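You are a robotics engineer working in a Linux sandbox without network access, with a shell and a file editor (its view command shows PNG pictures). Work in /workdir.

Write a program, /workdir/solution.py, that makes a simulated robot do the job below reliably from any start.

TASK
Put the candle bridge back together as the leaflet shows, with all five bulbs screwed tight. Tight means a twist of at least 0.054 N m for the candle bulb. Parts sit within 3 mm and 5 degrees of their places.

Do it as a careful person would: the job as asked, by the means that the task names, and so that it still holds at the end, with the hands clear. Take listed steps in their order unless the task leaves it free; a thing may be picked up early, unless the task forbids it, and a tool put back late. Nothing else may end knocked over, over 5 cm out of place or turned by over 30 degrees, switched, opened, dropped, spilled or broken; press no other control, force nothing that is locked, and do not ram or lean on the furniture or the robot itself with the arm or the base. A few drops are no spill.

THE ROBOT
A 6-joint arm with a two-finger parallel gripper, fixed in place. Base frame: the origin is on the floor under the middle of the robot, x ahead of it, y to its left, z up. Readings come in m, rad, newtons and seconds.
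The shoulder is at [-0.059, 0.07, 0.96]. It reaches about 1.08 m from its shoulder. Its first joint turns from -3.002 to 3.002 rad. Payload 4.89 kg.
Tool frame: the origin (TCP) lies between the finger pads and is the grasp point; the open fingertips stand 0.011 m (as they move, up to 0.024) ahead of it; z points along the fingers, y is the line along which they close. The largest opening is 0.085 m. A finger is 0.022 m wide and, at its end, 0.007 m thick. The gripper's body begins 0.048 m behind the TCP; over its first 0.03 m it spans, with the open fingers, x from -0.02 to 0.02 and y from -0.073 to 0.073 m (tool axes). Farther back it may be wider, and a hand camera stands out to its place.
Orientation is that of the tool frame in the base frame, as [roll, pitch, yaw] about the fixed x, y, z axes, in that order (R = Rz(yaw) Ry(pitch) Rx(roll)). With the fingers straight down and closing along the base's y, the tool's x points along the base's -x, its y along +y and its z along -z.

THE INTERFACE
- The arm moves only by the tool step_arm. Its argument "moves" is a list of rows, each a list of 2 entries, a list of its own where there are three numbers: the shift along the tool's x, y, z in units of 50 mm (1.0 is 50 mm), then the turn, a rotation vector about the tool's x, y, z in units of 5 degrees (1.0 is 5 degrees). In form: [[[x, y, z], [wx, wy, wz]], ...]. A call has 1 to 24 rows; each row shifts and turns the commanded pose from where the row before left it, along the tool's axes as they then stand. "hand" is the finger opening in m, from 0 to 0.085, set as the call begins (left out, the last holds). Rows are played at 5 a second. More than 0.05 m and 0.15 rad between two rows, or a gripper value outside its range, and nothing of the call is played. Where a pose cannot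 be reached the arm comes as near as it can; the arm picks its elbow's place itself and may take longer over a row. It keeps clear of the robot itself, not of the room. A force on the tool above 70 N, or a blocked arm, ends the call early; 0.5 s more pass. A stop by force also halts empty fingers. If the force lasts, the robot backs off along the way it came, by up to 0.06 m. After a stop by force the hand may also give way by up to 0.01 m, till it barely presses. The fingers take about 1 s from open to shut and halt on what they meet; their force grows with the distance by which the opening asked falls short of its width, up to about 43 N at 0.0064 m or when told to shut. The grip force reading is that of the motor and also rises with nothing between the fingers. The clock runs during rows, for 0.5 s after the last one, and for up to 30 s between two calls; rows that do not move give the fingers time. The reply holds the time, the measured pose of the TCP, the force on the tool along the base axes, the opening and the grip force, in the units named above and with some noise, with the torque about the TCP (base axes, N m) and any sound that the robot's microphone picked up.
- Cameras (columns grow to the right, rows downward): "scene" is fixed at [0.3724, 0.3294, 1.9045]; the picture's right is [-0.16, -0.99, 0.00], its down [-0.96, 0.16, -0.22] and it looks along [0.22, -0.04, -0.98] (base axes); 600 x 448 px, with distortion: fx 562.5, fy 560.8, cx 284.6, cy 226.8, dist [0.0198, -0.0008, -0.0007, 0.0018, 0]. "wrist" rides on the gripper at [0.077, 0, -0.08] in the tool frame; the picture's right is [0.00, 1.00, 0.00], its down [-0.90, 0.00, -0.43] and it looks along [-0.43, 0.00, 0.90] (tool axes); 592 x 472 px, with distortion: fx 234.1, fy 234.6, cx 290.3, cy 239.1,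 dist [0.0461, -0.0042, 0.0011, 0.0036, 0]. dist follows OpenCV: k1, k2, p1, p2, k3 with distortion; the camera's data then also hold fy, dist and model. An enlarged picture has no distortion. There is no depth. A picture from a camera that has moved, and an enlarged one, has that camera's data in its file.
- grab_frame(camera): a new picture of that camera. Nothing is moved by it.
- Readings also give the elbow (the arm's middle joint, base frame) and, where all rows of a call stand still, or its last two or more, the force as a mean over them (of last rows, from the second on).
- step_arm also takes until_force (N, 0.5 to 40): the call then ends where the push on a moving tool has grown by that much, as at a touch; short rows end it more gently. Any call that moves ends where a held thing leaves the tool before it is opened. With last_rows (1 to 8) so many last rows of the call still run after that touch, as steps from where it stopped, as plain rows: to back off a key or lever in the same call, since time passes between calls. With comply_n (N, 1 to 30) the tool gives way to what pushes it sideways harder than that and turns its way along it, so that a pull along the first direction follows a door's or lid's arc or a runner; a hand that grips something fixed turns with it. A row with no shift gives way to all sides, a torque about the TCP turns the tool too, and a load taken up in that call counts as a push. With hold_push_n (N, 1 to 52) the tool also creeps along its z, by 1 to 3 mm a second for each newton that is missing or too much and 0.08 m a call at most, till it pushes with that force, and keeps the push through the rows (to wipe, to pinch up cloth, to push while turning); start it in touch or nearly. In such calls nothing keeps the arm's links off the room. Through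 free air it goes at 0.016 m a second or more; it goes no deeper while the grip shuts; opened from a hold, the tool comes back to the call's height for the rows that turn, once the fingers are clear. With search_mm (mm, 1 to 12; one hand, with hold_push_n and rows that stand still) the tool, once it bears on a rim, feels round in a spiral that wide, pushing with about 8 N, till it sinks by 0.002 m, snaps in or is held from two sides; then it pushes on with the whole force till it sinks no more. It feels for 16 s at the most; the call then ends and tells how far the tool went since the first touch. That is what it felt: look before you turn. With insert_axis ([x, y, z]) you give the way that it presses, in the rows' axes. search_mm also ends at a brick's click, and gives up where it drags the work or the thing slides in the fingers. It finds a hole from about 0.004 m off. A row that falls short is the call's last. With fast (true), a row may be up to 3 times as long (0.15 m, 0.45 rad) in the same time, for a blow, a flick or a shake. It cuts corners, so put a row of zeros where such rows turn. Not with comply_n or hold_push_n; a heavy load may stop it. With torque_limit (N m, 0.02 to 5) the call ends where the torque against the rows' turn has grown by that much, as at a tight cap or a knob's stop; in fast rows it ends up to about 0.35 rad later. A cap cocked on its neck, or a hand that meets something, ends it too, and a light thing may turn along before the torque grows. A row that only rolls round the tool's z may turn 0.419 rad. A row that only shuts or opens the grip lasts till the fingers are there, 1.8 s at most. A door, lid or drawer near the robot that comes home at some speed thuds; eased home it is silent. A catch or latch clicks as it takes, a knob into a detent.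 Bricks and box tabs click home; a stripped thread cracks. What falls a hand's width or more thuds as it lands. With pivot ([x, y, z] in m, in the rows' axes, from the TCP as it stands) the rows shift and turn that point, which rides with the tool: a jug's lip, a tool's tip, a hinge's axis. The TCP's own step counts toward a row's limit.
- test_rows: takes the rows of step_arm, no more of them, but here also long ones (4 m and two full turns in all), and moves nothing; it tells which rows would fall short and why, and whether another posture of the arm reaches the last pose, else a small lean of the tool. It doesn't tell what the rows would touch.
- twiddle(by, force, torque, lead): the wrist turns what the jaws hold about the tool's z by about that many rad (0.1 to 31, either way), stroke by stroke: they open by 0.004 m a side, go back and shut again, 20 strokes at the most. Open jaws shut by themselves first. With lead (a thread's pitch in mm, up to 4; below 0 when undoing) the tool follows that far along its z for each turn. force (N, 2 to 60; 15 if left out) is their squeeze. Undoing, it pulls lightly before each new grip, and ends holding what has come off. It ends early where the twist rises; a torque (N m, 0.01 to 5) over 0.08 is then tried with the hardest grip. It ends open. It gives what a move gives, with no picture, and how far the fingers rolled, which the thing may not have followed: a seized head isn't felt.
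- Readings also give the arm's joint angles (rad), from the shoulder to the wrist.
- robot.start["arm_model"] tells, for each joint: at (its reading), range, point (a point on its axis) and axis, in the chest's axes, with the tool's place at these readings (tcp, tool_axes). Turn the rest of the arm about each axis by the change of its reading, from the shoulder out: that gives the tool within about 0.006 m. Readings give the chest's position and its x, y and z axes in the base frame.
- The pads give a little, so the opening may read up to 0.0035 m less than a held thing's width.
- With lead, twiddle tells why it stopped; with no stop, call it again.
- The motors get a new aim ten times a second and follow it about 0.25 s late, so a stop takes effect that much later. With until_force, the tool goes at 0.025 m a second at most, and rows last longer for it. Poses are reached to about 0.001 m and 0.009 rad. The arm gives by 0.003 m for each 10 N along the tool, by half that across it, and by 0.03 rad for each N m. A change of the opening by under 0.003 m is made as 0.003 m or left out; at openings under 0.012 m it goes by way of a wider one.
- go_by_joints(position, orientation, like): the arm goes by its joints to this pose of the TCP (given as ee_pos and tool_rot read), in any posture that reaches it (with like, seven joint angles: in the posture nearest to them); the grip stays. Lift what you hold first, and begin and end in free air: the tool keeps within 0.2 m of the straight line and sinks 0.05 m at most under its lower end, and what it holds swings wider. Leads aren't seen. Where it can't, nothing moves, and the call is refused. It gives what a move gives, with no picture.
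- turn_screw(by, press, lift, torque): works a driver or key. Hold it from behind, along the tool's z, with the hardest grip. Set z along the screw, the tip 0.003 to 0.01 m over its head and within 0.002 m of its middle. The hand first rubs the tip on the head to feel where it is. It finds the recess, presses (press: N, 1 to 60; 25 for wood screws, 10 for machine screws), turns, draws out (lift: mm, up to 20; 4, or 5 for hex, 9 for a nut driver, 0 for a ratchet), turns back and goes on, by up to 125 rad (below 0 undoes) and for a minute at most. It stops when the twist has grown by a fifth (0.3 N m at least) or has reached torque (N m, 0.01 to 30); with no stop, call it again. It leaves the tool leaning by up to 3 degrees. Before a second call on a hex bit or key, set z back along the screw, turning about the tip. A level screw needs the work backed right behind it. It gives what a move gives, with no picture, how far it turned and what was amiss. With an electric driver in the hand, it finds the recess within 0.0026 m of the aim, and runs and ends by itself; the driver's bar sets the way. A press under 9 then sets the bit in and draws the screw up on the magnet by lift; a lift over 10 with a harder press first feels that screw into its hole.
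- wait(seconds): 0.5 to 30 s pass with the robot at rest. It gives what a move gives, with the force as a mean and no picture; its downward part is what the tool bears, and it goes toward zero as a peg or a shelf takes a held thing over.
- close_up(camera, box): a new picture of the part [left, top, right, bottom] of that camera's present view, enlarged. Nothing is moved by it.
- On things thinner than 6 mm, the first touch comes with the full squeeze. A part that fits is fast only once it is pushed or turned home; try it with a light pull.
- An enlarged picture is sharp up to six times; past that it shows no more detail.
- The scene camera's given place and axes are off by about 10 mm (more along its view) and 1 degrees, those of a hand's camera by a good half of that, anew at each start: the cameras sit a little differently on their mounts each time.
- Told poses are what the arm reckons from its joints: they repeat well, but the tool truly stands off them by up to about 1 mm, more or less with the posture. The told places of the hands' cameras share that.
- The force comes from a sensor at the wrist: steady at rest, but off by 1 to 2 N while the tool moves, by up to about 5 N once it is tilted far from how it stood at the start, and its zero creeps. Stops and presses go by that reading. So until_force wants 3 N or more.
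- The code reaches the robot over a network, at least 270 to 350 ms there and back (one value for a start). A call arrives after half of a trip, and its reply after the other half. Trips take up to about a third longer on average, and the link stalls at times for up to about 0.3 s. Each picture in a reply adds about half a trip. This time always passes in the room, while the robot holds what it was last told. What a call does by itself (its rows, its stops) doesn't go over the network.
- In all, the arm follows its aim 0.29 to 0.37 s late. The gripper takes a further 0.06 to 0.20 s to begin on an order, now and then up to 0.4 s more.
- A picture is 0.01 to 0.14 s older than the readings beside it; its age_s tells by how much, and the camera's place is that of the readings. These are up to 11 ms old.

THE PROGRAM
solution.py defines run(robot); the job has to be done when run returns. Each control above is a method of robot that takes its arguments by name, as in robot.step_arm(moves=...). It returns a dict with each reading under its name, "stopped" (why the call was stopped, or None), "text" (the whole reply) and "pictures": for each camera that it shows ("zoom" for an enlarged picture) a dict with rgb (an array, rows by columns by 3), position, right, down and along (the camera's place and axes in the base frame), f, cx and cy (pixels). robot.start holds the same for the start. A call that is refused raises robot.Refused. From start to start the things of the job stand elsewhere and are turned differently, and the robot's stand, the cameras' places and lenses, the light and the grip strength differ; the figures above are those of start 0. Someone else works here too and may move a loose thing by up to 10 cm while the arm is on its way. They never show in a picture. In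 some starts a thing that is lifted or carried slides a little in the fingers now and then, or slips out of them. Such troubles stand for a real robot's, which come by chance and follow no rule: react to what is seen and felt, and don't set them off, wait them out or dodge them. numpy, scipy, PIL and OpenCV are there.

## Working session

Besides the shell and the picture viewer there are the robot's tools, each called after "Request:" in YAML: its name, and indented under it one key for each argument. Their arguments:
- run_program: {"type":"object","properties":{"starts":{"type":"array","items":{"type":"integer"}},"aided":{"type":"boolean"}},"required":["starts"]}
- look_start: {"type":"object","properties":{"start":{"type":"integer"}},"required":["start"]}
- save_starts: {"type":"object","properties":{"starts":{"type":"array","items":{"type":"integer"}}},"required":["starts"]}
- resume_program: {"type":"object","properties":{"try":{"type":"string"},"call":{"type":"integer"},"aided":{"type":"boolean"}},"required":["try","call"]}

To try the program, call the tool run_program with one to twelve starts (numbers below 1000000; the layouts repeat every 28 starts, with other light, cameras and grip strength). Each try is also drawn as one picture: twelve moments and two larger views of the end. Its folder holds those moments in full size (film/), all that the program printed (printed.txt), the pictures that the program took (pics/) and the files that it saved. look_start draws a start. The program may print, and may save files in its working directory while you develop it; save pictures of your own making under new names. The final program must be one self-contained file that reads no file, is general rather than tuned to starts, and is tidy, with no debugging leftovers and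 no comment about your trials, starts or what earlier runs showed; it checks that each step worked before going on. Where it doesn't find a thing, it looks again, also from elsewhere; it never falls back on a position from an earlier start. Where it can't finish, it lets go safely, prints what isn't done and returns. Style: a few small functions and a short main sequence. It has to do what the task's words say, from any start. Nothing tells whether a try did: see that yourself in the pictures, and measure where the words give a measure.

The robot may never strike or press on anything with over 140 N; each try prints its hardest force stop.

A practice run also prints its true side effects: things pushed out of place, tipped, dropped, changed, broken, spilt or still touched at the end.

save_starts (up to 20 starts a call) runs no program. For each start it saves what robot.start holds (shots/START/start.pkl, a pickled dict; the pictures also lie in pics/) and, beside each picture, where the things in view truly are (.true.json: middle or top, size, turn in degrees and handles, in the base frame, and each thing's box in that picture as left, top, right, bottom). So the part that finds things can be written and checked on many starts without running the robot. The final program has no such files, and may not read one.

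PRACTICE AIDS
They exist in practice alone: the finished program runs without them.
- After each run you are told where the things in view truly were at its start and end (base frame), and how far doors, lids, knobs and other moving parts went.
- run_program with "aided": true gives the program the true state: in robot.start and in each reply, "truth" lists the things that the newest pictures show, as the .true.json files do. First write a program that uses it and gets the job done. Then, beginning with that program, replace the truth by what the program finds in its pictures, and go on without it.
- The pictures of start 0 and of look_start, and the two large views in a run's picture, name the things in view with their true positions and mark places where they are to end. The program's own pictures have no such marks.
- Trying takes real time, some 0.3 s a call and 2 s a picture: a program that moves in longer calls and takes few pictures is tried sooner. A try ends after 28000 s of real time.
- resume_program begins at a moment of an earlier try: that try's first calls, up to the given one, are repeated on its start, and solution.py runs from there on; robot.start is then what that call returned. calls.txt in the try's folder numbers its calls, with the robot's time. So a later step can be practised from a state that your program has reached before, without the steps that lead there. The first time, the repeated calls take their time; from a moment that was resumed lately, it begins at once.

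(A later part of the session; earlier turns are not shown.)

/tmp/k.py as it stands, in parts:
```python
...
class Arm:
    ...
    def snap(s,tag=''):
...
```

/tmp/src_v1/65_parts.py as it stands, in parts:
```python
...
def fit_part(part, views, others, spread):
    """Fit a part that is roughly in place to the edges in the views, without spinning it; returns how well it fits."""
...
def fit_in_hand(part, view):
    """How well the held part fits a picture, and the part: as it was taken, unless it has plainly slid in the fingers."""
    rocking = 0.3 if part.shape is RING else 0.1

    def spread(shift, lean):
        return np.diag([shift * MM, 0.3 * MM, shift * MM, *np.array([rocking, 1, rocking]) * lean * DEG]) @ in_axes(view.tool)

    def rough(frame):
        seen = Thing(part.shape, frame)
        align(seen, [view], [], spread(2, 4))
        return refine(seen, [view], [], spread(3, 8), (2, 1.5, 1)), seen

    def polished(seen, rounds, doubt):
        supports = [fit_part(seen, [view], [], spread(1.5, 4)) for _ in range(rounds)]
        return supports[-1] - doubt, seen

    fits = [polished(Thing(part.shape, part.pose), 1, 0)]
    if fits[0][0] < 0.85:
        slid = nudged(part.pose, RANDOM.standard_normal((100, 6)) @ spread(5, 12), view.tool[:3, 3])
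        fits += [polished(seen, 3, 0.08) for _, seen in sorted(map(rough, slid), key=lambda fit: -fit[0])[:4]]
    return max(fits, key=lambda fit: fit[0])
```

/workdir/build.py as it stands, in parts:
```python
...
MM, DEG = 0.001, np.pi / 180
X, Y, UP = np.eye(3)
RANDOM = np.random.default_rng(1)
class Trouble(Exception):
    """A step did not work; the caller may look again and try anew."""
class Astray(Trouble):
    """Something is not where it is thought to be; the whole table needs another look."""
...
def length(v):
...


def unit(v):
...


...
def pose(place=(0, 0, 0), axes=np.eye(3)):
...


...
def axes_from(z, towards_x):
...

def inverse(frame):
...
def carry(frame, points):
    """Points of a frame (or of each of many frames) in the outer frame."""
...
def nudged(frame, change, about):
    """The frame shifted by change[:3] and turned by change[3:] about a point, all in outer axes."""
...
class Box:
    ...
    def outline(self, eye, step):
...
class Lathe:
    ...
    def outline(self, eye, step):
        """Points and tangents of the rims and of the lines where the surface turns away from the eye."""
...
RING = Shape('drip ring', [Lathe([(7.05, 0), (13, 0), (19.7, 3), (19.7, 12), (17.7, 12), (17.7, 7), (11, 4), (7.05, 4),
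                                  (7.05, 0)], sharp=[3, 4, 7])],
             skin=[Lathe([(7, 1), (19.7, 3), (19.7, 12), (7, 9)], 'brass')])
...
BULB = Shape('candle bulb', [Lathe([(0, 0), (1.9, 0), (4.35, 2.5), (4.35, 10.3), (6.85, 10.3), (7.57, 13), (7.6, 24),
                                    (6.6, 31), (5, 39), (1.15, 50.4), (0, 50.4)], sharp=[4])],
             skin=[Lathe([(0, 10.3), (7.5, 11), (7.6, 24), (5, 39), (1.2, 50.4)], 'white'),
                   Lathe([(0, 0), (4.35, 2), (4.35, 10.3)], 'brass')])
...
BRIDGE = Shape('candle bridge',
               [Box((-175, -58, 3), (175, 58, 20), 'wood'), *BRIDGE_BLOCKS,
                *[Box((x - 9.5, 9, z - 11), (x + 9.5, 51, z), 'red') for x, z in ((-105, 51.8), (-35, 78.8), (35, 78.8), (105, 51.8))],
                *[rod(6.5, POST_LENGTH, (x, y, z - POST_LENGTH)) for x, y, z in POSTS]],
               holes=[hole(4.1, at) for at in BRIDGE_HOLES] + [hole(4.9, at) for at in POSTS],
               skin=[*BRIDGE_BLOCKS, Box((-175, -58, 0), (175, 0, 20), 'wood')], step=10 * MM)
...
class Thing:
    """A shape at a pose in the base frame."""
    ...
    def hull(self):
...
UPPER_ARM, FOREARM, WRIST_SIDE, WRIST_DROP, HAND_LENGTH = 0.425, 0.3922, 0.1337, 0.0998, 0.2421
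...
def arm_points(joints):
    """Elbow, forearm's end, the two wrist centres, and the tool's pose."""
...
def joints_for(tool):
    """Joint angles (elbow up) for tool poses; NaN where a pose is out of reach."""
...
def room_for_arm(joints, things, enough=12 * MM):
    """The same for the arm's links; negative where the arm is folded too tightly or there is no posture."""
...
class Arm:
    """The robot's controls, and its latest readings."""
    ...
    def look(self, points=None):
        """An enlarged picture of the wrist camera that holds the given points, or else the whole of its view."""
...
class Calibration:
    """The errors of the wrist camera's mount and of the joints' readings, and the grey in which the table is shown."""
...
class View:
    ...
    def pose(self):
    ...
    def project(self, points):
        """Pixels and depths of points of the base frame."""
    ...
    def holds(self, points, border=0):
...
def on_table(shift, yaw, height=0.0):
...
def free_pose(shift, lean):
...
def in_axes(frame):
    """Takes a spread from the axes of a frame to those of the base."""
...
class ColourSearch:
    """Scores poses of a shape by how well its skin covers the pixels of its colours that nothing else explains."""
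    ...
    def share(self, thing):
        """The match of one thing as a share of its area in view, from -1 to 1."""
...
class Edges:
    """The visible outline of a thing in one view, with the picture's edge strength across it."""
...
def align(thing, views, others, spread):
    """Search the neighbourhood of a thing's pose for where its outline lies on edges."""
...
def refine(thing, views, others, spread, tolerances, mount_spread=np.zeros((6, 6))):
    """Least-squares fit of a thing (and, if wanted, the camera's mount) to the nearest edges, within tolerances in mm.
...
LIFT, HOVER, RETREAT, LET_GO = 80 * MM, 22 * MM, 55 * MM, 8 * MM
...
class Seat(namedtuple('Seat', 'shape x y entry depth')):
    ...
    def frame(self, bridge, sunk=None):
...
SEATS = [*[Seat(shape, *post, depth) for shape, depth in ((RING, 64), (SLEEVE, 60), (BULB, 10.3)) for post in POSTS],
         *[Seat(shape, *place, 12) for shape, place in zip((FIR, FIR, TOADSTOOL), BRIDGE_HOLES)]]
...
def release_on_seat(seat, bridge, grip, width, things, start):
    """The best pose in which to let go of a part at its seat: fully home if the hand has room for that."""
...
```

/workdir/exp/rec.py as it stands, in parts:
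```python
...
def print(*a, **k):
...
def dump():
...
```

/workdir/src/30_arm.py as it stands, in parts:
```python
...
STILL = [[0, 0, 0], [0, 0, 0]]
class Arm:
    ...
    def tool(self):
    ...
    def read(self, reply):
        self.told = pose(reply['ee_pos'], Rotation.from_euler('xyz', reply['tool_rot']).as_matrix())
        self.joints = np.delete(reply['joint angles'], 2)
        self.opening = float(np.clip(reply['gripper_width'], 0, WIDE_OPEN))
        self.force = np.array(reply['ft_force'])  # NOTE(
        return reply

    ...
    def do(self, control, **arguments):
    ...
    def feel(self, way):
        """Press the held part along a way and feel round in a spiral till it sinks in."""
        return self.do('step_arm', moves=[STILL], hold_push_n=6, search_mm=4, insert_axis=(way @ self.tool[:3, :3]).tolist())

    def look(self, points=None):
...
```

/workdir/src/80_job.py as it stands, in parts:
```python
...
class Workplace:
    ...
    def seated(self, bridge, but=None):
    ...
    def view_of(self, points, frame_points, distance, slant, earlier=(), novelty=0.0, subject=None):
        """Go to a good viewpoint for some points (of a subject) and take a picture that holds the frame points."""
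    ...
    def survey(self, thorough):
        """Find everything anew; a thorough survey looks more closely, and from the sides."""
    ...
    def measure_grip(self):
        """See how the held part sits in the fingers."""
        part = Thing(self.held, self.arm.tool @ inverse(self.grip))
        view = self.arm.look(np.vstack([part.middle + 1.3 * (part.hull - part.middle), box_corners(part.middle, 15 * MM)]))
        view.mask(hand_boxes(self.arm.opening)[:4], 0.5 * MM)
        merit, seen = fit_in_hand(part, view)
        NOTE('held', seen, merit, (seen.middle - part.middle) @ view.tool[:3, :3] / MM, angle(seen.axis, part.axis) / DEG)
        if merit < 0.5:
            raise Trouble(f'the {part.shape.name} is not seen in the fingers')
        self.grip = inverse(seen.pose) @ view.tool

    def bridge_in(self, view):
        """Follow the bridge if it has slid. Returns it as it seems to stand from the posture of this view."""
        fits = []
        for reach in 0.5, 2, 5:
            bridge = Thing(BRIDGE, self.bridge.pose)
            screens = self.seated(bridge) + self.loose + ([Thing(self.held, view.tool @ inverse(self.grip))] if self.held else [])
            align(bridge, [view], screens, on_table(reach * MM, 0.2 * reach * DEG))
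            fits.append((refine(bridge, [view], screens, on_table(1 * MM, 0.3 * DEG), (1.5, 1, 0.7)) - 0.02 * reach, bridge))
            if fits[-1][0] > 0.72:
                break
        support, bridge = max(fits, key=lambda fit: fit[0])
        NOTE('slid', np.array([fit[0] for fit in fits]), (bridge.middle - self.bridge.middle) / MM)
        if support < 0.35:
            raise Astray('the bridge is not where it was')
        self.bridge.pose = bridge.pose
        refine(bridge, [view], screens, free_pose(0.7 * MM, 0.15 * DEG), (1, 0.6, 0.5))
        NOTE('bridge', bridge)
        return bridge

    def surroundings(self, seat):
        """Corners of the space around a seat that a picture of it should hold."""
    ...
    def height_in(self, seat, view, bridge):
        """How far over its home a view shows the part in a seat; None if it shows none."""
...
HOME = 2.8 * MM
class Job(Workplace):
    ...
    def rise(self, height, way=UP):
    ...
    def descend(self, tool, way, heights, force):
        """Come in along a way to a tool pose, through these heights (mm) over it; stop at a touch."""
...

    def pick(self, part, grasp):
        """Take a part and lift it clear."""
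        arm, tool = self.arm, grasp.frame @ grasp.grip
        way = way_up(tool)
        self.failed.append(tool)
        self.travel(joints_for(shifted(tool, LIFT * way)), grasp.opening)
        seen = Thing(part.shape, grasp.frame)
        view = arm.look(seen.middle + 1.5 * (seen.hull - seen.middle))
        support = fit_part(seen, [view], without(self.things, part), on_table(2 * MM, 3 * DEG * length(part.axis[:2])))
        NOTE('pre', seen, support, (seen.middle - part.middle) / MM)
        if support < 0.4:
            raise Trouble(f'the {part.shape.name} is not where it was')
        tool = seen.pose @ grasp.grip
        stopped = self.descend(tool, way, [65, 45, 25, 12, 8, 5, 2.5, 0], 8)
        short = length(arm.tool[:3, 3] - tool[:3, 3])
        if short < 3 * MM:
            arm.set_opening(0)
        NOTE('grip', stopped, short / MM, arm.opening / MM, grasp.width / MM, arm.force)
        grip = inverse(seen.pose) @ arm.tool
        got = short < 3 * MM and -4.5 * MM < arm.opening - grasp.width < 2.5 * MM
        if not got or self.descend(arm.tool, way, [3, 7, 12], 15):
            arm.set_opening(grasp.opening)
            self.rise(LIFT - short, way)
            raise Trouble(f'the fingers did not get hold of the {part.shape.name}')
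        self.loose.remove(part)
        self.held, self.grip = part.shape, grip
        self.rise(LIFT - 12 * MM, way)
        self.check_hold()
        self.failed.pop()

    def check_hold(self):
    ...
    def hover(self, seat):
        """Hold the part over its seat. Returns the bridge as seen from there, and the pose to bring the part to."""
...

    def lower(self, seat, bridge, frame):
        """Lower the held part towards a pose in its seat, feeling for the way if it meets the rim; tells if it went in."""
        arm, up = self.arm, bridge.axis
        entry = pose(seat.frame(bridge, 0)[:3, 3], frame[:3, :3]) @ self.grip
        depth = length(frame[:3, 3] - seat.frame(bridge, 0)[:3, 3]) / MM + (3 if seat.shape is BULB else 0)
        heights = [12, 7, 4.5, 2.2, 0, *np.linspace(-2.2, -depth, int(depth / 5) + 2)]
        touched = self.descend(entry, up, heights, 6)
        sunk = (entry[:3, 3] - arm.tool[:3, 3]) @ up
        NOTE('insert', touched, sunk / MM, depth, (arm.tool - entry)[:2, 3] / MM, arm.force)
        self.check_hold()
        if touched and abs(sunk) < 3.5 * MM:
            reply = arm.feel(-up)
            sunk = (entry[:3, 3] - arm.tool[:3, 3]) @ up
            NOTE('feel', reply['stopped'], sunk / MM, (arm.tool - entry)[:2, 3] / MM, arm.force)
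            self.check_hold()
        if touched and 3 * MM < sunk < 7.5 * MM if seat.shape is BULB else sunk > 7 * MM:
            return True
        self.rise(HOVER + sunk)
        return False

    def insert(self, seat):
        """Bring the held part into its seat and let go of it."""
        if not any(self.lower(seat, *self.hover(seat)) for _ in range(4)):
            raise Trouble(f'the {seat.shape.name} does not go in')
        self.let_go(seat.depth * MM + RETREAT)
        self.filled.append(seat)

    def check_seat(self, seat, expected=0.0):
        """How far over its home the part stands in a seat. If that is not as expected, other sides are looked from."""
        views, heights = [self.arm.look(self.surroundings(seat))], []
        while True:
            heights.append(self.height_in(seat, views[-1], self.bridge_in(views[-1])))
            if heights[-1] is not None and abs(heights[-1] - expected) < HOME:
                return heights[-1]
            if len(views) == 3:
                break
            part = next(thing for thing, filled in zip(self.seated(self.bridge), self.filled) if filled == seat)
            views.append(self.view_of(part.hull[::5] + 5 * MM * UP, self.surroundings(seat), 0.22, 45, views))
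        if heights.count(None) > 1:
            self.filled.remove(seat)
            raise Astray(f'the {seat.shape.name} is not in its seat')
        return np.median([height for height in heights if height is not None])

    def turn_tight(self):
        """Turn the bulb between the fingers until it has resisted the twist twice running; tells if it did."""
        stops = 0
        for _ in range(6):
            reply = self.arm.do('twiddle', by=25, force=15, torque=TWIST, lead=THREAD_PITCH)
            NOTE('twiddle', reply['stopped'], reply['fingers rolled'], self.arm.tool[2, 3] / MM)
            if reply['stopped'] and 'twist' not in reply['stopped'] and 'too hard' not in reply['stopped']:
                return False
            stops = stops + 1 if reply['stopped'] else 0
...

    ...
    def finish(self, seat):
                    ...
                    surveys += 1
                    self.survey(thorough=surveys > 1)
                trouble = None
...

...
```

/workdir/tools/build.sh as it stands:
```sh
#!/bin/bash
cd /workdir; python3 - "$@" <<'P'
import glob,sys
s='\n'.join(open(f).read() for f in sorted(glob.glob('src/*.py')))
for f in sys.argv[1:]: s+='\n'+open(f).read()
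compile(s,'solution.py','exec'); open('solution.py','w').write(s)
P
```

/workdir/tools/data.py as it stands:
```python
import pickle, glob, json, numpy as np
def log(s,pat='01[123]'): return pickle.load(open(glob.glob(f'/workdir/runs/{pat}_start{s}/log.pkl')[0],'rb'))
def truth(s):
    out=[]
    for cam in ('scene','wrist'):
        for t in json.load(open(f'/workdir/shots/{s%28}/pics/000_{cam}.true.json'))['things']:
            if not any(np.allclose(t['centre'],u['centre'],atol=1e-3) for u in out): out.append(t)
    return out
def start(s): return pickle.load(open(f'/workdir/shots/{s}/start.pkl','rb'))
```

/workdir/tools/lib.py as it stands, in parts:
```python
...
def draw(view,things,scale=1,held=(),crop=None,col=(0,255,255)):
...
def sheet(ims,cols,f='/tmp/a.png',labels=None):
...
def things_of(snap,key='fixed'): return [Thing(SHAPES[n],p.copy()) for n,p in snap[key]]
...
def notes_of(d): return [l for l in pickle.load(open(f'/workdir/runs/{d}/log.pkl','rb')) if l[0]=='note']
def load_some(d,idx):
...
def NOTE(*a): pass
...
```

```bash
cd /workdir && python3 - <<'E'
def sub(p,a,b):
    s=open(p).read(); assert s.count(a)==1,(p,a,s.count(a)); open(p,'w').write(s.replace(a,b))
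p='src/65_parts.py'
sub(p,"""    rocking = 0.3 if part.shape is RING else 0.1

    def spread(shift, lean):
        return np.diag([shift * MM, 0.3 * MM, shift * MM, *np.array([rocking, 1, rocking]) * lean * DEG]) @ in_axes(view.tool)
""","""    def spread(shift, lean):
        return np.diag([shift * MM, 0.3 * MM, shift * MM, *np.array([0.3, 1, 0.3]) * lean * DEG]) @ in_axes(view.tool)
""")
sub(p,"""    def polished(seen, rounds, doubt):
        supports = [fit_part(seen, [view], [], spread(1.5, 4)) for _ in range(rounds)]
        return supports[-1] - doubt, seen

    fits = [polished(Thing(part.shape, part.pose), 1, 0)]
    if fits[0][0] < 0.85:
        slid = nudged(part.pose, RANDOM.standard_normal((100, 6)) @ spread(5, 12), view.tool[:3, 3])
        fits += [polished(seen, 3, 0.08) for _, seen in sorted(map(rough, slid), key=lambda fit: -fit[0])[:4]]
""","""    def polished(seen, doubt):
        for _ in range(3):
            support = fit_part(seen, [view], [], spread(1.5, 4))
            if support - doubt > 0.85:
                break
        return support - doubt, seen

    fits = [polished(Thing(part.shape, part.pose), 0)]
    if fits[0][0] < 0.85:
        slid = nudged(part.pose, RANDOM.standard_normal((100, 6)) @ spread(5, 12), view.tool[:3, 3])
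        fits += [polished(seen, 0.14) for _, seen in sorted(map(rough, slid), key=lambda fit: -fit[0])[:4]]
""")
p='src/80_job.py'
sub(p,"""        if merit < 0.5:
            raise Trouble(f'the {part.shape.name} is not seen""","""        if merit < 0.45:
            raise Trouble(f'the {part.shape.name} is not seen""")
sub(p,"""            align(bridge, [view], screens, on_table(reach * MM, 0.2 * reach * DEG))
            fits.append((refine(bridge, [view], screens, on_table(1 * MM, 0.3 * DEG), (1.5, 1, 0.7)) - 0.02 * reach, bridge))
""","""            align(bridge, [view], screens, on_table(reach * MM, 0.2 * reach * DEG) + play / 2)
            fits.append((refine(bridge, [view], screens, play, (1.5, 1, 0.7, 0.7)) - 0.02 * reach, bridge))
""")
sub(p,"""        fits = []
        for reach in 0.5, 2, 5:""","""        play, fits = free_pose(0.7 * MM, 0.15 * DEG), []
        for reach in 0.5, 2, 5:""")
sub(p,"""        self.bridge.pose = bridge.pose
        refine(bridge, [view], screens, free_pose(0.7 * MM, 0.15 * DEG), (1, 0.6, 0.5))
""","""        place = self.bridge.pose[:3, 3] + (bridge.middle - self.bridge.middle) * [1, 1, 0]
        self.bridge.pose = pose(place, axes_from(UP, bridge.pose[:3, 0]))
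""")
sub(p,"""    def pick(self, part, grasp):
""","""    def comes_free(self, way, unloaded):
        \"\"\"Lift the gripped part a little; if it sticks or something heavy hangs on it, set it down again.\"\"\"
        start = self.arm.tool
        stuck = self.descend(start, way, [1.5, 3, 6, 10, 15], 15) or self.arm.force[2] < unloaded[2] - 2
        if stuck:
            self.descend(start, way, [0], 10)
        return not stuck

    def pick(self, part, grasp):
""")
sub(p,"""        tool = seen.pose @ grasp.grip
        stopped = self.descend(""","""        tool, unloaded = seen.pose @ grasp.grip, arm.force
        stopped = self.descend(""")
sub(p,"""        if not got or self.descend(arm.tool, way, [3, 7, 12], 15):
""","""        if not (got and self.comes_free(way, unloaded)):
""")
sub(p,"self.rise(LIFT - 12 * MM, way)","self.rise(LIFT - 15 * MM, way)")
s=open(p).read()
a=s.index("    def lower(self"); b=s.index("    def insert(self")
s=s[:a]+'''    def lower(self, seat, bridge, frame):
        """Lower the held part towards a pose in its seat, feeling for the way if it meets the rim; tells if it went in."""
        arm, up, unloaded = self.arm, bridge.axis, self.arm.force
        entry = pose(seat.frame(bridge, 0)[:3, 3], frame[:3, :3]) @ self.grip
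        depth = length(frame[:3, 3] - seat.frame(bridge, 0)[:3, 3]) / MM + (3 if seat.shape is BULB else 0)
        touched = self.descend(entry, up, [12, 7, 4.5, 2.2, 0, *np.linspace(-2.2, -depth, int(depth / 5) + 2)], 6)
        at_touch = (entry - arm.tool)[:3, 3] @ up
        NOTE('insert', touched, at_touch / MM, depth, (arm.tool - entry)[:2, 3] / MM, arm.force)
        self.check_hold()
        found = touched and abs(at_touch) < 3.5 * MM and arm.feel(-up)
        sunk = (entry - arm.tool)[:3, 3] @ up
        if touched and abs(at_touch) < 3.5 * MM: NOTE('feel', found, sunk / MM, (arm.tool - entry)[:2, 3] / MM, arm.force)
        self.check_hold()
        if seat.shape is BULB:  # it stops on the thread; beside the socket it would sink deeper
            went_in = touched and (found or sunk > 3 * MM) and max(sunk, sunk - at_touch) < 7.5 * MM
        else:
            went_in = sunk > 7 * MM
        if went_in or not self.comes_free(up, unloaded):
            return True
        self.rise(HOVER + sunk - 15 * MM)
        return False

'''+s[b:]
s=s.replace("if not any(self.lower(seat, *self.hover(seat)) for _ in range(4)):","if not any(self.lower(seat, *self.hover(seat)) for _ in range(3)):")
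open(p,'w').write(s)
p='src/30_arm.py'
sub(p,"self.force = np.array(reply['ft_force'])  # NOTE(","self.force = np.array(reply['ft_force'])")
sub(p,'''        """Press the held part along a way and feel round in a spiral till it sinks in."""
        return self.do('step_arm', moves=[STILL], hold_push_n=6, search_mm=4, insert_axis=(way @ self.tool[:3, :3]).tolist())
''','''        """Press the held part along a way and feel round in a spiral; tells if it sank in or is held from two sides."""
        reply = self.do('step_arm', moves=[STILL], hold_push_n=6, search_mm=4, insert_axis=(way @ self.tool[:3, :3]).tolist())
        NOTE('felt', reply['stopped'])
        return 'it sank' in (reply['stopped'] or '')
''')
E
cat runs/03*/notes.txt | grep " feel " | sed -E 's/^v[0-9]+ c[0-9]+ //; s/ -?[0-9.]+ \(.*//' | sort | uniq -c; grep -h " feel " runs/0[12]*/notes.txt 2>/dev/null| sed -E 's/^v[0-9]+ c[0-9]+ //; s/ -?[0-9.]+ \(.*//' | sort | uniq -c
```

```text
      2 feel None
     15 feel stopped in row 1: it sank and bears again, or is held from two sides
      2 feel None
     25 feel stopped in row 1: it sank and bears again, or is held from two sides
```

```bash
cd /workdir && grep -B3 -A1 "fell short" runs/036_start58/notes.txt | cut -c1-210 | head -60; grep -c "fell short" runs/03*/notes.txt | grep -v ":0"
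```

```text
v166 c440 held <bulb [522 253 896] t5> 0.94 (-0.29 -0.44 -1.24) 4.78
v167 c441 slid (0.39 0.27 0.33) (4.49 -4.51 0.00)
v167 c441 bridge <bridge [630 348 822] t0>
v167 c443 PRINT candle bulb at +140 mm: the arm fell short
v167 c444 PRINT candle bulb at +140 mm: the arm fell short
v167 c447 aside <bulb [702 109 747] t90> stopped in row 8: FORCE (-0.25 -0.06 5.55) (-0.80 -0.10 -1.00)
--
v171 c461 held <bulb [529 247 895] t2> 0.84 (-0.28 -0.15 -0.02) 1.30
v172 c462 slid (0.18 0.15 0.38) (-2.53 8.08 0.00)
v172 c462 bridge <bridge [627 356 822] t0>
v172 c464 PRINT candle bulb at +140 mm: the arm fell short
v172 c465 PRINT candle bulb at +140 mm: the arm fell short
v172 c468 aside <bulb [703 149 746] t90> stopped in row 10: FORCE (-0.28 -0.65 1.23) (-0.70 -0.80 -0.80)
--
v174 c474 plan cost 2.8 tilt 40/50 w 15.2+5.0
v175 c476 pre <bulb [711 154 746] t90> 0.98 (-0.38 -1.68 0.00)
v175 c478 grip None 0.87 14.70 15.20 (-0.80 -0.70 -1.20)
v175 c481 PRINT candle bulb at +140 mm: the arm fell short
v175 c482 PRINT candle bulb at +140 mm: the arm fell short
v175 c485 aside <bulb [723 189 746] t90> None (0.12 0.85 1.28) (0.10 -1.20 1.90)
--
v198 c541 plan cost 3.2 tilt 26/60 w 15.2+5.0
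v199 c543 pre <bulb [641 151 748] t86> 0.88 (-0.30 -0.84 0.00)
v199 c545 grip None 0.35 14.70 15.20 (0.70 -0.70 -1.20)
v199 c548 PRINT candle bulb at +140 mm: the arm fell short
v199 c549 PRINT candle bulb at +140 mm: the arm fell short
v199 c552 aside <bulb [662 109 747] t90> stopped in row 9: FORCE (0.18 -0.19 4.42) (-0.40 0.10 -0.40)
--
v224 c612 plan cost 2.8 tilt 43/50 w 15.2+5.0
v225 c615 pre <bulb [643 168 749] t93> 0.97 (0.73 -2.32 0.00)
v225 c617 grip None 0.55 14.70 15.20 (0.80 -1.70 -1.20)
v225 c620 PRINT candle bulb at +140 mm: the arm fell short
v225 c620 PRINT giving up on the candle bulb at +140 mm
runs/036_start58/notes.txt:9
```

```bash
cd /workdir && cat > /tmp/q1.py <<'E'
exec(open('/workdir/tools/lib.py').read())
for v in load_some('036_start58',[143,166,167,171,172,179,203,207]):
    j=v.snap['joints']; print(v.index,j,v.tool[:3,3],v.tool[:3,2],room_for_arm(j[None],[]), room_for_arm(j[None],things_of(v.snap),0.04))
    elbow,end,inner,outer,tools=arm_points(j[None])
    forearm = np.linspace(elbow, end + 0.01 * unit(end - elbow), 11, axis=1) + 0.05 * (inner - end)[:, None]
    hand = carry(tools, np.array([[0, 0, 0], [0.085, 0, -0.1], [0, 0, -0.1], [0, 0, -HAND_LENGTH]]))
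    print('    ',length(hand[:, :, None] - forearm[:, None]).min(2),outer,inner,end)
E
python3 /tmp/q1.py; sed -n 438,447p runs/036_start58/calls.txt
```

```text
143 [ 0.059  0.291  1.866  1.972  1.332 -2.227] [0.551 0.221 0.9  ] [-0.195  0.225 -0.955] [0.012] [0.04]
     [[0.309 0.228 0.228 0.156]] [[0.598 0.166 1.132]] [[0.5  0.16 1.15]] [[0.508 0.026 1.15 ]]
166 [0.586 0.38  2.279 3.178 2.306 0.864] [0.505 0.262 0.901] [ 0.679 -0.355 -0.643] [0.012] [0.04]
     [[0.2   0.166 0.142 0.162]] [[0.341 0.347 1.057]] [[0.269 0.299 1.007]] [[0.343 0.188 1.007]]
167 [0.586 0.38  2.279 3.178 2.306 0.864] [0.505 0.262 0.901] [ 0.678 -0.355 -0.643] [0.012] [0.04]
     [[0.2   0.166 0.142 0.162]] [[0.341 0.347 1.057]] [[0.269 0.299 1.007]] [[0.343 0.188 1.007]]
171 [-0.106  0.415  1.798  1.583  0.923 -2.464] [0.539 0.23  0.899] [-0.405  0.649 -0.644] [0.012] [0.04]
     [[0.346 0.273 0.257 0.156]] [[0.637 0.073 1.055]] [[0.557 0.082 1.114]] [[ 0.543 -0.051  1.114]]
172 [-0.106  0.415  1.798  1.583  0.923 -2.464] [0.539 0.23  0.899] [-0.405  0.648 -0.644] [0.012] [0.04]
     [[0.346 0.273 0.257 0.156]] [[0.637 0.073 1.055]] [[0.557 0.082 1.114]] [[ 0.543 -0.051  1.114]]
179 [0.634 0.457 1.824 1.974 2.402 1.974] [0.514 0.279 0.9  ] [ 0.274 -0.716 -0.642] [0.012] [0.04]
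     [[0.19  0.208 0.131 0.156]] [[0.448 0.451 1.056]] [[0.371 0.395 1.086]] [[0.451 0.287 1.086]]
203 [-0.169  0.197  2.424  2.827  0.712 -1.309] [0.516 0.244 0.902] [ 0.257  0.724 -0.64 ] [0.012] [0.04]
     [[0.357 0.244 0.267 0.16 ]] [[0.453 0.069 1.057]] [[0.357 0.085 1.037]] [[ 0.334 -0.047  1.037]]
207 [0.641 0.583 1.59  1.573 2.368 2.325] [0.52  0.293 0.896] [ 0.111 -0.81  -0.575] [0.012] [0.04]
     [[0.197 0.217 0.136 0.156]] [[0.493 0.49  1.036]] [[0.427 0.44  1.093]] [[0.507 0.333 1.093]]
438 1292.3 s step_arm
439 1297.5 s step_arm
440 1297.8 s close_up
441 1298.3 s close_up
442 1304.5 s step_arm
443 1309.0 s step_arm
444 1313.8 s step_arm
445 1318.5 s step_arm
446 1323.7 s step_arm
447 1328.1 s step_arm
```

```bash
cd /workdir && cat > /tmp/q2.py <<'E'
exec(open('/workdir/tools/lib.py').read())
out=[]
N=notes_of('036_start58')
for i,j in (167,168),(172,173),(175,176),(199,200):
    v,w=load_some('036_start58',[i,j]); s=v.snap
    T=things_of(w.snap)+things_of(s,'loose'); bridge=T[0]; seat=SEATS[11]
    grip=w.snap['grip']
    frame,c=release_on_seat(seat,bridge,grip,0.0152,T,v.tool)
    above = pose(seat.frame(bridge, -HOVER)[:3, 3], frame[:3, :3]) @ grip
    g=joints_for(above); j0=s['joints']
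    elbow,end,inner,outer,tools=arm_points(g[None])
    forearm = np.linspace(elbow, end + 0.01 * unit(end - elbow), 11, axis=1) + 0.05 * (inner - end)[:, None]
    hand = carry(tools, np.array([[0, 0, 0], [0.085, 0, -0.1], [0, 0, -0.1], [0, 0, -HAND_LENGTH]]))
    print(i,j0,g,length(hand[:, :, None] - forearm[:, None]).min(2),above[:3,3])
    out.append((j0,g))
pickle.dump(out,open('/tmp/q2.pkl','wb'))
E
python3 /tmp/q2.py; grep -n "test_rows" -r exp/*.py | head
```

```text
167 [0.586 0.38  2.279 3.178 2.306 0.864] [-0.122  0.451  1.776  1.498  0.88  -2.524] [[0.35  0.279 0.26  0.156]] [0.538 0.231 0.897]
172 [-0.106  0.415  1.798  1.583  0.923 -2.464] [0.653 0.431 1.942 2.226 2.459 1.758] [[0.183 0.196 0.125 0.157]] [0.511 0.277 0.899]
175 [ 0.133  0.983  0.857  1.192  1.843 -0.344] [0.634 0.462 1.811 1.953 2.398 1.996] [[0.191 0.209 0.131 0.156]] [0.515 0.279 0.9  ]
199 [-0.119  0.52   1.698  1.943  1.203  0.901] [-0.076  0.506  2.614  4.003  0.913 -0.471] [[0.348 0.227 0.262 0.143]] [0.506 0.248 0.895]
exp/e15.py:10:        _print(robot.test_rows(moves=mv)['text'][:300])
```

```bash
cd /workdir && cat exp/e15.py; cat > exp/e19.py <<'E'
np.set_printoptions(suppress=True, precision=3)
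def main(robot):
    arm = Arm.__new__(Arm); arm.robot = robot; arm.calibration = Calibration(); arm.read(robot.start)
    print(robot.start['text'])
    for d in X,-X,Y,-Y,UP,-UP:
        print(d, robot.test_rows(moves=[[(d@arm.told[:3,:3]*0.3).tolist(),[0,0,0]]]*3)['text'][:400])
run = main
E
tools/build.sh exp/e19.py
```

```text
def main(robot):
    job = Job(robot); job.get_bearings(); arm = job.arm
    ring = [p for p in job.loose if p.shape is RING][0]
    start, stroke, shift = job.drag_for(ring)
    job.travel(joints_for(shifted(start, LIFT * UP)), 0)
    for h in 50, 30, 15, 10, 5, 0, -3, -3, -6:
        t = shifted(start, h * MM * UP)
        chain = np.array([arm.tool, t]); sh = (inverse(chain[:-1]) @ chain[1:])[:, :3, 3] / 0.05; tu = turn_between(chain[:-1], chain[1:]) / (5 * DEG)
        mv = np.stack([sh, tu], 1).tolist()
        _print(robot.test_rows(moves=mv)['text'][:300])
        r = arm.do('step_arm', moves=mv + [STILL, STILL])
        _print(h, r['stopped'], (arm.tool - t)[:3, 3] / MM, turn_between(t, arm.tool) / DEG, np.round(arm.joints * 100), np.round(joints_for(t) * 100), arm.force)
    _print(r['text'])
    arm.look(ring.middle + 3 * (ring.hull - ring.middle))
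    _print(robot.start.get('arm_model'))
run = main
```

Request:
resume_program:
  try: "036_start58"
  call: 443

```text
start 58: the program ran to its end; ended at 1311 s after 6 calls; force stops 0; side effects: bridge bulb is still touched; bridge bulb is still touched; bridge bulb does not stay where it was left; picture: runs/040_start58/film.png
truly, at the start (base frame, m): candle bridge middle [0.691, 0.179, 0.821], turned -91.0 degrees; drip ring middle [0.684, 0.642, 0.746], turned 133.0 degrees; candle sleeve middle [0.759, 0.583, 0.77], turned -47.0 degrees; drip ring middle [0.853, 0.462, 0.746], turned 17.0 degrees; candle sleeve middle [0.503, 0.207, 0.77], turned 159.0 degrees; drip ring middle [0.617, 0.403, 0.758], turned -37.0 degrees; candle sleeve middle [0.788, 0.356, 0.77], turned -151.0 degrees; drip ring middle [0.579, 0.236, 0.746], turned -133.0 degrees; candle sleeve middle [0.811, 0.543, 0.77], turned 50.0 degrees; drip ring middle [0.554, 0.316, 0.746], turned 65.0 degrees; candle sleeve middle [0.844, 0.366, 0.77], turned 161.0 degrees; fir tree middle [0.514, 0.063, 0.777], turned 151.0 degrees; toadstool middle [0.828, 0.008, 0.768], turned -22.0 degrees; fir tree middle [0.844, -0.14, 0.777], turned -114.0 degrees; candle bulb middle [0.497, -0.167, 0.748], turned -100.0 degrees; candle bulb middle [0.604, 0.02, 0.748], turned -139.0 degrees
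truly, at the end (base frame, m): candle bridge middle [0.626, 0.351, 0.821], turned -147.0 degrees; drip ring middle [0.526, 0.25, 0.791], turned 81.0 degrees; candle sleeve middle [0.526, 0.25, 0.819], turned -115.0 degrees; drip ring middle [0.701, 0.364, 0.818], turned -60.0 degrees; candle sleeve middle [0.76, 0.403, 0.819], turned 105.0 degrees; drip ring middle [0.643, 0.326, 0.845], turned -93.0 degrees; candle sleeve middle [0.643, 0.326, 0.873], turned 154.0 degrees; drip ring middle [0.584, 0.288, 0.818], turned 176.0 degrees; candle sleeve middle [0.701, 0.364, 0.846], turned 3.0 degrees; drip ring middle [0.759, 0.403, 0.791], turned 45.0 degrees; candle sleeve middle [0.584, 0.288, 0.846], turned 95.0 degrees; fir tree middle [0.514, 0.063, 0.777], turned 151.0 degrees; toadstool middle [0.828, 0.008, 0.768], turned -22.0 degrees; fir tree middle [0.844, -0.14, 0.777], turned -114.0 degrees; candle bulb middle [0.497, -0.167, 0.748], turned -100.0 degrees; candle bulb middle [0.522, 0.246, 0.905], turned -105.0 degrees
t: 1309.0
ee_pos: [0.5336, 0.2293, 0.9056]
tool_rot: [-3.14, 0.981, -1.004]
ft_force: [-15.1, -7.0, 28.0]
mean force: [-15.46, -6.54, 29.3]
ft_torque: [0.83, 0.61, 0.31]
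gripper_width: 0.0147
grip_force: 39.5
joint angles: [-0.129, 0.447, 0.0, 1.765, 1.449, 0.878, -2.553]
elbow: [0.243, -0.0168, 1.343]
joints allow a turn about the tool's z of: [5.585, -0.524]
chest position: [-0.001, -0.0001, 0.96]
chest axes: [[1.0, 0.0, 0.0009], [0.0, 1.0, 0.0004], [-0.0009, -0.0004, 1.0]]
[1. 0. 0.] every row is in reach
[-1. -0. -0.] every row is in reach
[0. 1. 0.] every row is in reach
[-0. -1. -0.] every row is in reach
[0. 0. 1.] every row is in reach
[-0. -0. -1.] every row is in reach
```

```bash
cd /workdir && python3 - <<'E'
def sub(p,a,b):
    s=open(p).read(); assert s.count(a)==1,(p,a,s.count(a)); open(p,'w').write(s.replace(a,b))
p='src/80_job.py'
s=open(p).read()
a=s.index("    def check_seat(self"); b=s.index("    def turn_tight(self")
s=s[:a]+'''    def height_at(self, seat, expected=0.0):
        """How far over its home a part stands in a seat, or None. If that is not as expected, other sides are looked from."""
        views, heights = [self.arm.look(self.surroundings(seat))], []
        while True:
            heights.append(self.height_in(seat, views[-1], self.bridge_in(views[-1])))
            if heights[-1] is not None and abs(heights[-1] - expected) < HOME:
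                return heights[-1]
            if len(views) == 3:
                return None if heights.count(None) > 1 else np.median([height for height in heights if height is not None])
            part = Thing(seat.shape, seat.frame(self.bridge))
            subject = dict(zip(self.filled, self.seated(self.bridge))).get(seat)
            views.append(self.view_of(part.hull[::5] + 5 * MM * UP, self.surroundings(seat), 0.22, 45, views))

    def check_seat(self, seat, expected=0.0):
        height = self.height_at(seat, expected)
        if height is None:
            self.filled.remove(seat)
            raise Astray(f'the {seat.shape.name} is not in its seat')
        return height

    def look_around(self, seat, thorough):
        """Find everything anew after a mishap, by which a part may even have fallen into the seat."""
        self.survey(thorough)
        if seat not in self.filled and self.height_at(seat) is not None:
            self.filled.append(seat)
            home = Thing(seat.shape, seat.frame(self.bridge)).middle
            self.loose = [part for part in self.loose if part.shape is not seat.shape or length((part.middle - home)[:2]) > 5 * MM]

'''+s[b:]
s=s.replace("            subject = dict(zip(self.filled, self.seated(self.bridge))).get(seat)\n","")
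s=s.replace("self.survey(thorough=surveys > 1)","self.look_around(seat, thorough=surveys > 1)")
s=s.replace("""        if stuck:
            self.descend(start""","""        NOTE('free', stuck, self.arm.force - unloaded)
        if stuck:
            self.descend(start""")
open(p,'w').write(s)
E
cat > /tmp/h1.py <<'E'
exec(open('/workdir/tools/lib.py').read())
def hin(seat,view,bridge,filled,loose):
    screens, search = [bridge, *[Thing(s.shape,s.frame(bridge)) for s in filled if s!=seat], *loose], ColourSearch(seat.shape, [view])
    spread, fits = np.diag([0.4 * MM, 0.4 * MM, 2 * MM, 1.5 * DEG, 1.5 * DEG, 0]), []
    for height in np.arange(0, seat.depth - 1, 5) * MM:
        part = Thing(seat.shape, seat.frame(bridge, seat.depth * MM - height))
        fits.append((fit_part(part, [view], screens, spread) + 0.2 * search.share(part), part))
    support, part = max(fits, key=lambda fit: fit[0]); off = part.pose[:3, 3] - seat.frame(bridge)[:3, 3]
    return support,off
for d in sys.argv[1:]:
    N=notes_of(d); idx=[n[2] for n in N if n[1]=='sits']; R={}
    for v in load_some(d,sorted(set(idx))[:-2]):
        filled=[SEATS[k] for k in v.snap['filled']]; nxt=[s for s in SEATS if s not in filled]
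        bridge=[Thing(BRIDGE,n[3][0][1]) for n in N if n[1]=='bridge' and n[2]==v.index][0]
        for s in nxt:
            below=[q for q in SEATS[:SEATS.index(s)] if (q.x,q.y)==(s.x,s.y)]
            if all(q in filled for q in below) and v.holds(Thing(s.shape,s.frame(bridge)).hull).all():
                sup,off=hin(s,v,bridge,filled,things_of(v.snap,'loose')); R.setdefault(s.shape.name,[]).append(round(sup,2))
    print(d,R)
E
time python3 /tmp/h1.py 036_start73 036_start76 032_start7; grep -h " sits " runs/03[26]*/notes.txt | awk '{print $4, $9}' | sed 's/<//' | sort -k1,1 -k2,2n | awk '{a[$1]=a[$1]" "$2} END{for(k in a) print k, substr(a[k],1,90)}'
```

```text
036_start73 {'drip ring': [np.float64(0.0), np.float64(0.14)], 'candle sleeve': [np.float64(0.34), np.float64(0.38), np.float64(0.25), np.float64(0.41), np.float64(0.24), np.float64(0.1), np.float64(0.26), np.float64(0.1), np.float64(0.11), np.float64(0.25)], 'fir tree': [np.float64(-0.15), np.float64(-0.13), np.float64(-0.07), np.float64(0.0), np.float64(-0.13), np.float64(-0.05), np.float64(-0.17), np.float64(-0.07), np.float64(0.0), np.float64(-0.08), np.float64(-0.07), np.float64(-0.12), np.float64(-0.17), np.float64(-0.11), np.float64(-0.0), np.float64(-0.08), np.float64(-0.0), np.float64(-0.13), np.float64(-0.18), np.float64(-0.16)], 'toadstool': [np.float64(-0.08), np.float64(-0.06), np.float64(-0.11), np.float64(0.08), np.float64(-0.08), np.float64(-0.09), np.float64(0.13), np.float64(-0.1)], 'candle bulb': [np.float64(0.93), np.float64(0.25), np.float64(0.22), np.float64(0.38), np.float64(0.44), np.float64(0.32), np.float64(0.73), np.float64(0.89), np.float64(0.52), np.float64(0.46), np.float64(0.8)]}
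036_start76 {'candle sleeve': [np.float64(0.14), np.float64(0.28), np.float64(0.35), np.float64(0.27), np.float64(0.23), np.float64(0.28), np.float64(0.25), np.float64(0.21), np.float64(0.21), np.float64(0.16), np.float64(0.38)], 'fir tree': [np.float64(-0.12), np.float64(-0.04), np.float64(-0.12), np.float64(-0.17), np.float64(-0.11), np.float64(-0.07), np.float64(-0.12), np.float64(-0.08), np.float64(-0.1), np.float64(-0.04), np.float64(-0.12), np.float64(-0.2), np.float64(-0.12), np.float64(-0.15), np.float64(0.01), np.float64(-0.11), np.float64(0.01), np.float64(-0.08), np.float64(-0.12)], 'drip ring': [np.float64(0.08), np.float64(0.0), np.float64(0.0), np.float64(0.39)], 'toadstool': [np.float64(-0.09), np.float64(-0.05), np.float64(-0.05), np.float64(0.01), np.float64(-0.04), np.float64(-0.11), np.float64(-0.12), np.float64(0.07), np.float64(-0.08), np.float64(-0.04), np.float64(-0.07), np.float64(0.25), np.float64(-0.2), np.float64(0.27)], 'candle bulb': [np.float64(0.07), np.float64(0.61), np.float64(0.23), np.float64(0.21), np.float64(0.42), np.float64(0.49), np.float64(0.32), np.float64(0.38)]}
032_start7 {'drip ring': [np.float64(-0.04), np.float64(0.18)], 'candle sleeve': [np.float64(0.07), np.float64(0.24), np.float64(0.16), np.float64(0.27), np.float64(0.25), np.float64(0.13), np.float64(0.23), np.float64(0.23), np.float64(0.44), np.float64(0.17), np.float64(0.25), np.float64(0.32), np.float64(0.49), np.float64(0.1)], 'fir tree': [np.float64(-0.17), np.float64(-0.14), np.float64(-0.09), np.float64(-0.09), np.float64(-0.17), np.float64(-0.1), np.float64(-0.15), np.float64(-0.05), np.float64(0.06), np.float64(-0.17), np.float64(-0.12), np.float64(-0.05), np.float64(-0.16), np.float64(-0.17), np.float64(-0.2), np.float64(-0.14)], 'toadstool': [np.float64(-0.05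), np.float64(-0.06), np.float64(-0.2), np.float64(-0.14), np.float64(-0.09)], 'candle bulb': [np.float64(0.39), np.float64(0.25), np.float64(0.34), np.float64(0.27), np.float64(0.16), np.float64(0.33), np.float64(0.39), np.float64(0.33), np.float64(0.25), np.float64(0.21), np.float64(0.36), np.float64(0.84), np.float64(0.23), np.float64(0.53), np.float64(0.58), np.float64(0.48), np.float64(0.2), np.float64(-0.2), np.float64(0.11), np.float64(0.38)]}
ring  t0> 0.88 0.88 0.90 0.92 0.92 0.92 0.93 0.94 0.97 0.97 0.97 0.97 0.97 0.98 0.98 0.99 0.99 
bulb  t0> t0> t1> t1> 0.59 0.61 0.65 0.67 0.71 0.72 0.73 0.74 0.74 0.74 0.75 0.76 0.76 0.76 0.7
tree  0.68 0.70 0.70 0.70 0.70 0.71 0.72 0.73 0.77 0.77 0.79 0.79 0.79 0.80 0.80 0.81 0.82 0.83
toadstool  1.05 1.06 1.06 1.06 1.07 1.07 1.08 1.09 1.09 1.11 1.12 1.12 1.12 1.13 1.13 1.14 1.15 1.16
sleeve  t0> 0.86 0.96 1.00 1.00 1.02 1.02 1.03 1.03 1.03 1.04 1.04 1.04 1.05 1.05 1.05 1.05 1.05 
real	0m12.005s
user	0m11.793s
sys	0m0.328s
```

```bash
cd /workdir && cat > /tmp/h2.py <<'E'
src=open('/tmp/h1.py').read().split("for d in sys.argv")[0].replace("return support,off","return support,off,part,screens,search.share(part)")
exec(src)
ims=[];lab=[]
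for d in sys.argv[1:]:
    N=notes_of(d); idx=[n[2] for n in N if n[1]=='sits']
    for v in load_some(d,sorted(set(idx))):
        filled=[SEATS[k] for k in v.snap['filled']]
        bridge=[Thing(BRIDGE,n[3][0][1]) for n in N if n[1]=='bridge' and n[2]==v.index][0]
        for s in SEATS[10:15]:
            below=[q for q in SEATS[:SEATS.index(s)] if (q.x,q.y)==(s.x,s.y)]
            if all(q in filled for q in below) and v.holds(Thing(s.shape,s.frame(bridge)).hull).all():
                sup,off,part,scr,sh=hin(s,v,bridge,filled,things_of(v.snap,'loose'))
                e=Edges(part,v,scr,1e-3); tot=len(BULB.outline(carry(inverse(part.pose),v.eye))[0])
                if (sup>0.5)!=(s in filled) or s in filled and sup<0.7:
                    print(d,v.index,s,s in filled,'%.2f sh %.2f'%(sup,sh),(off/MM).round(1),e.count,tot)
                    c=v.project(part.middle)[0]; im=draw(v,[part],2); im=cv2.getRectSubPix(im,(260,260),tuple(map(float,2*c))); ims.append(im); lab.append('%d %s %.2f'%(v.index,s in filled,sup))
sheet(ims,7,labels=lab)
E
python3 /tmp/h2.py 036_start73 036_start76 032_start7 032_start16
```

```text
036_start73 56 candle bulb at -140 mm False 0.73 sh -0.54 [-0.7 -0.5 -4.5] 37 65
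036_start73 74 candle bulb at +140 mm False 0.58 sh -0.33 [-0.2 -1.  -3.4] 47 73
036_start73 80 candle bulb at -70 mm False 0.77 sh -0.68 [1.8 0.4 1.8] 12 73
036_start73 80 candle bulb at +70 mm False 0.89 sh -0.35 [-0.3 -0.4 -4.9] 28 58
036_start73 80 candle bulb at +0 mm False 0.50 sh -0.64 [ 0.4  1.3 -3.3] 48 76
036_start73 102 candle bulb at +70 mm False 0.80 sh -0.82 [ 1.   0.5 -5.3] 33 66
036_start73 135 candle bulb at +70 mm True 0.62 sh -0.53 [0.1 0.5 0.9] 49 75
036_start76 60 candle bulb at +140 mm False 0.62 sh 0.08 [-2.2  0.2  0.7] 48 75
036_start76 78 candle bulb at +0 mm False 0.51 sh -0.79 [ 1.3 -0.4 -4.1] 48 75
036_start76 131 candle bulb at -140 mm True 0.10 sh 0.50 [-0.  0.  5.] 0 75
036_start76 146 candle bulb at -140 mm True 0.00 sh 0.00 [0. 0. 0.] 0 71
032_start7 88 candle bulb at +70 mm False 0.90 sh -0.40 [ 2.1  0.2 -8.1] 30 65
032_start7 102 candle bulb at +70 mm False 0.52 sh 0.38 [-1.   0.9 -0.1] 48 76
032_start7 104 candle bulb at +70 mm False 0.72 sh -0.61 [-0.9 -0.2 -0.6] 13 72
032_start7 110 candle bulb at +70 mm False 0.52 sh -0.44 [-0.6  2.7 -0.7] 51 75
032_start16 75 candle bulb at +0 mm False 0.51 sh 0.46 [-2.5 -0.2  2.7] 47 74
032_start16 89 candle bulb at -140 mm True -0.15 sh -0.77 [0. 0. 0.] 0 74
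032_start16 102 candle bulb at -70 mm True 0.64 sh -0.32 [-0.   0.1  5.3] 49 72
```

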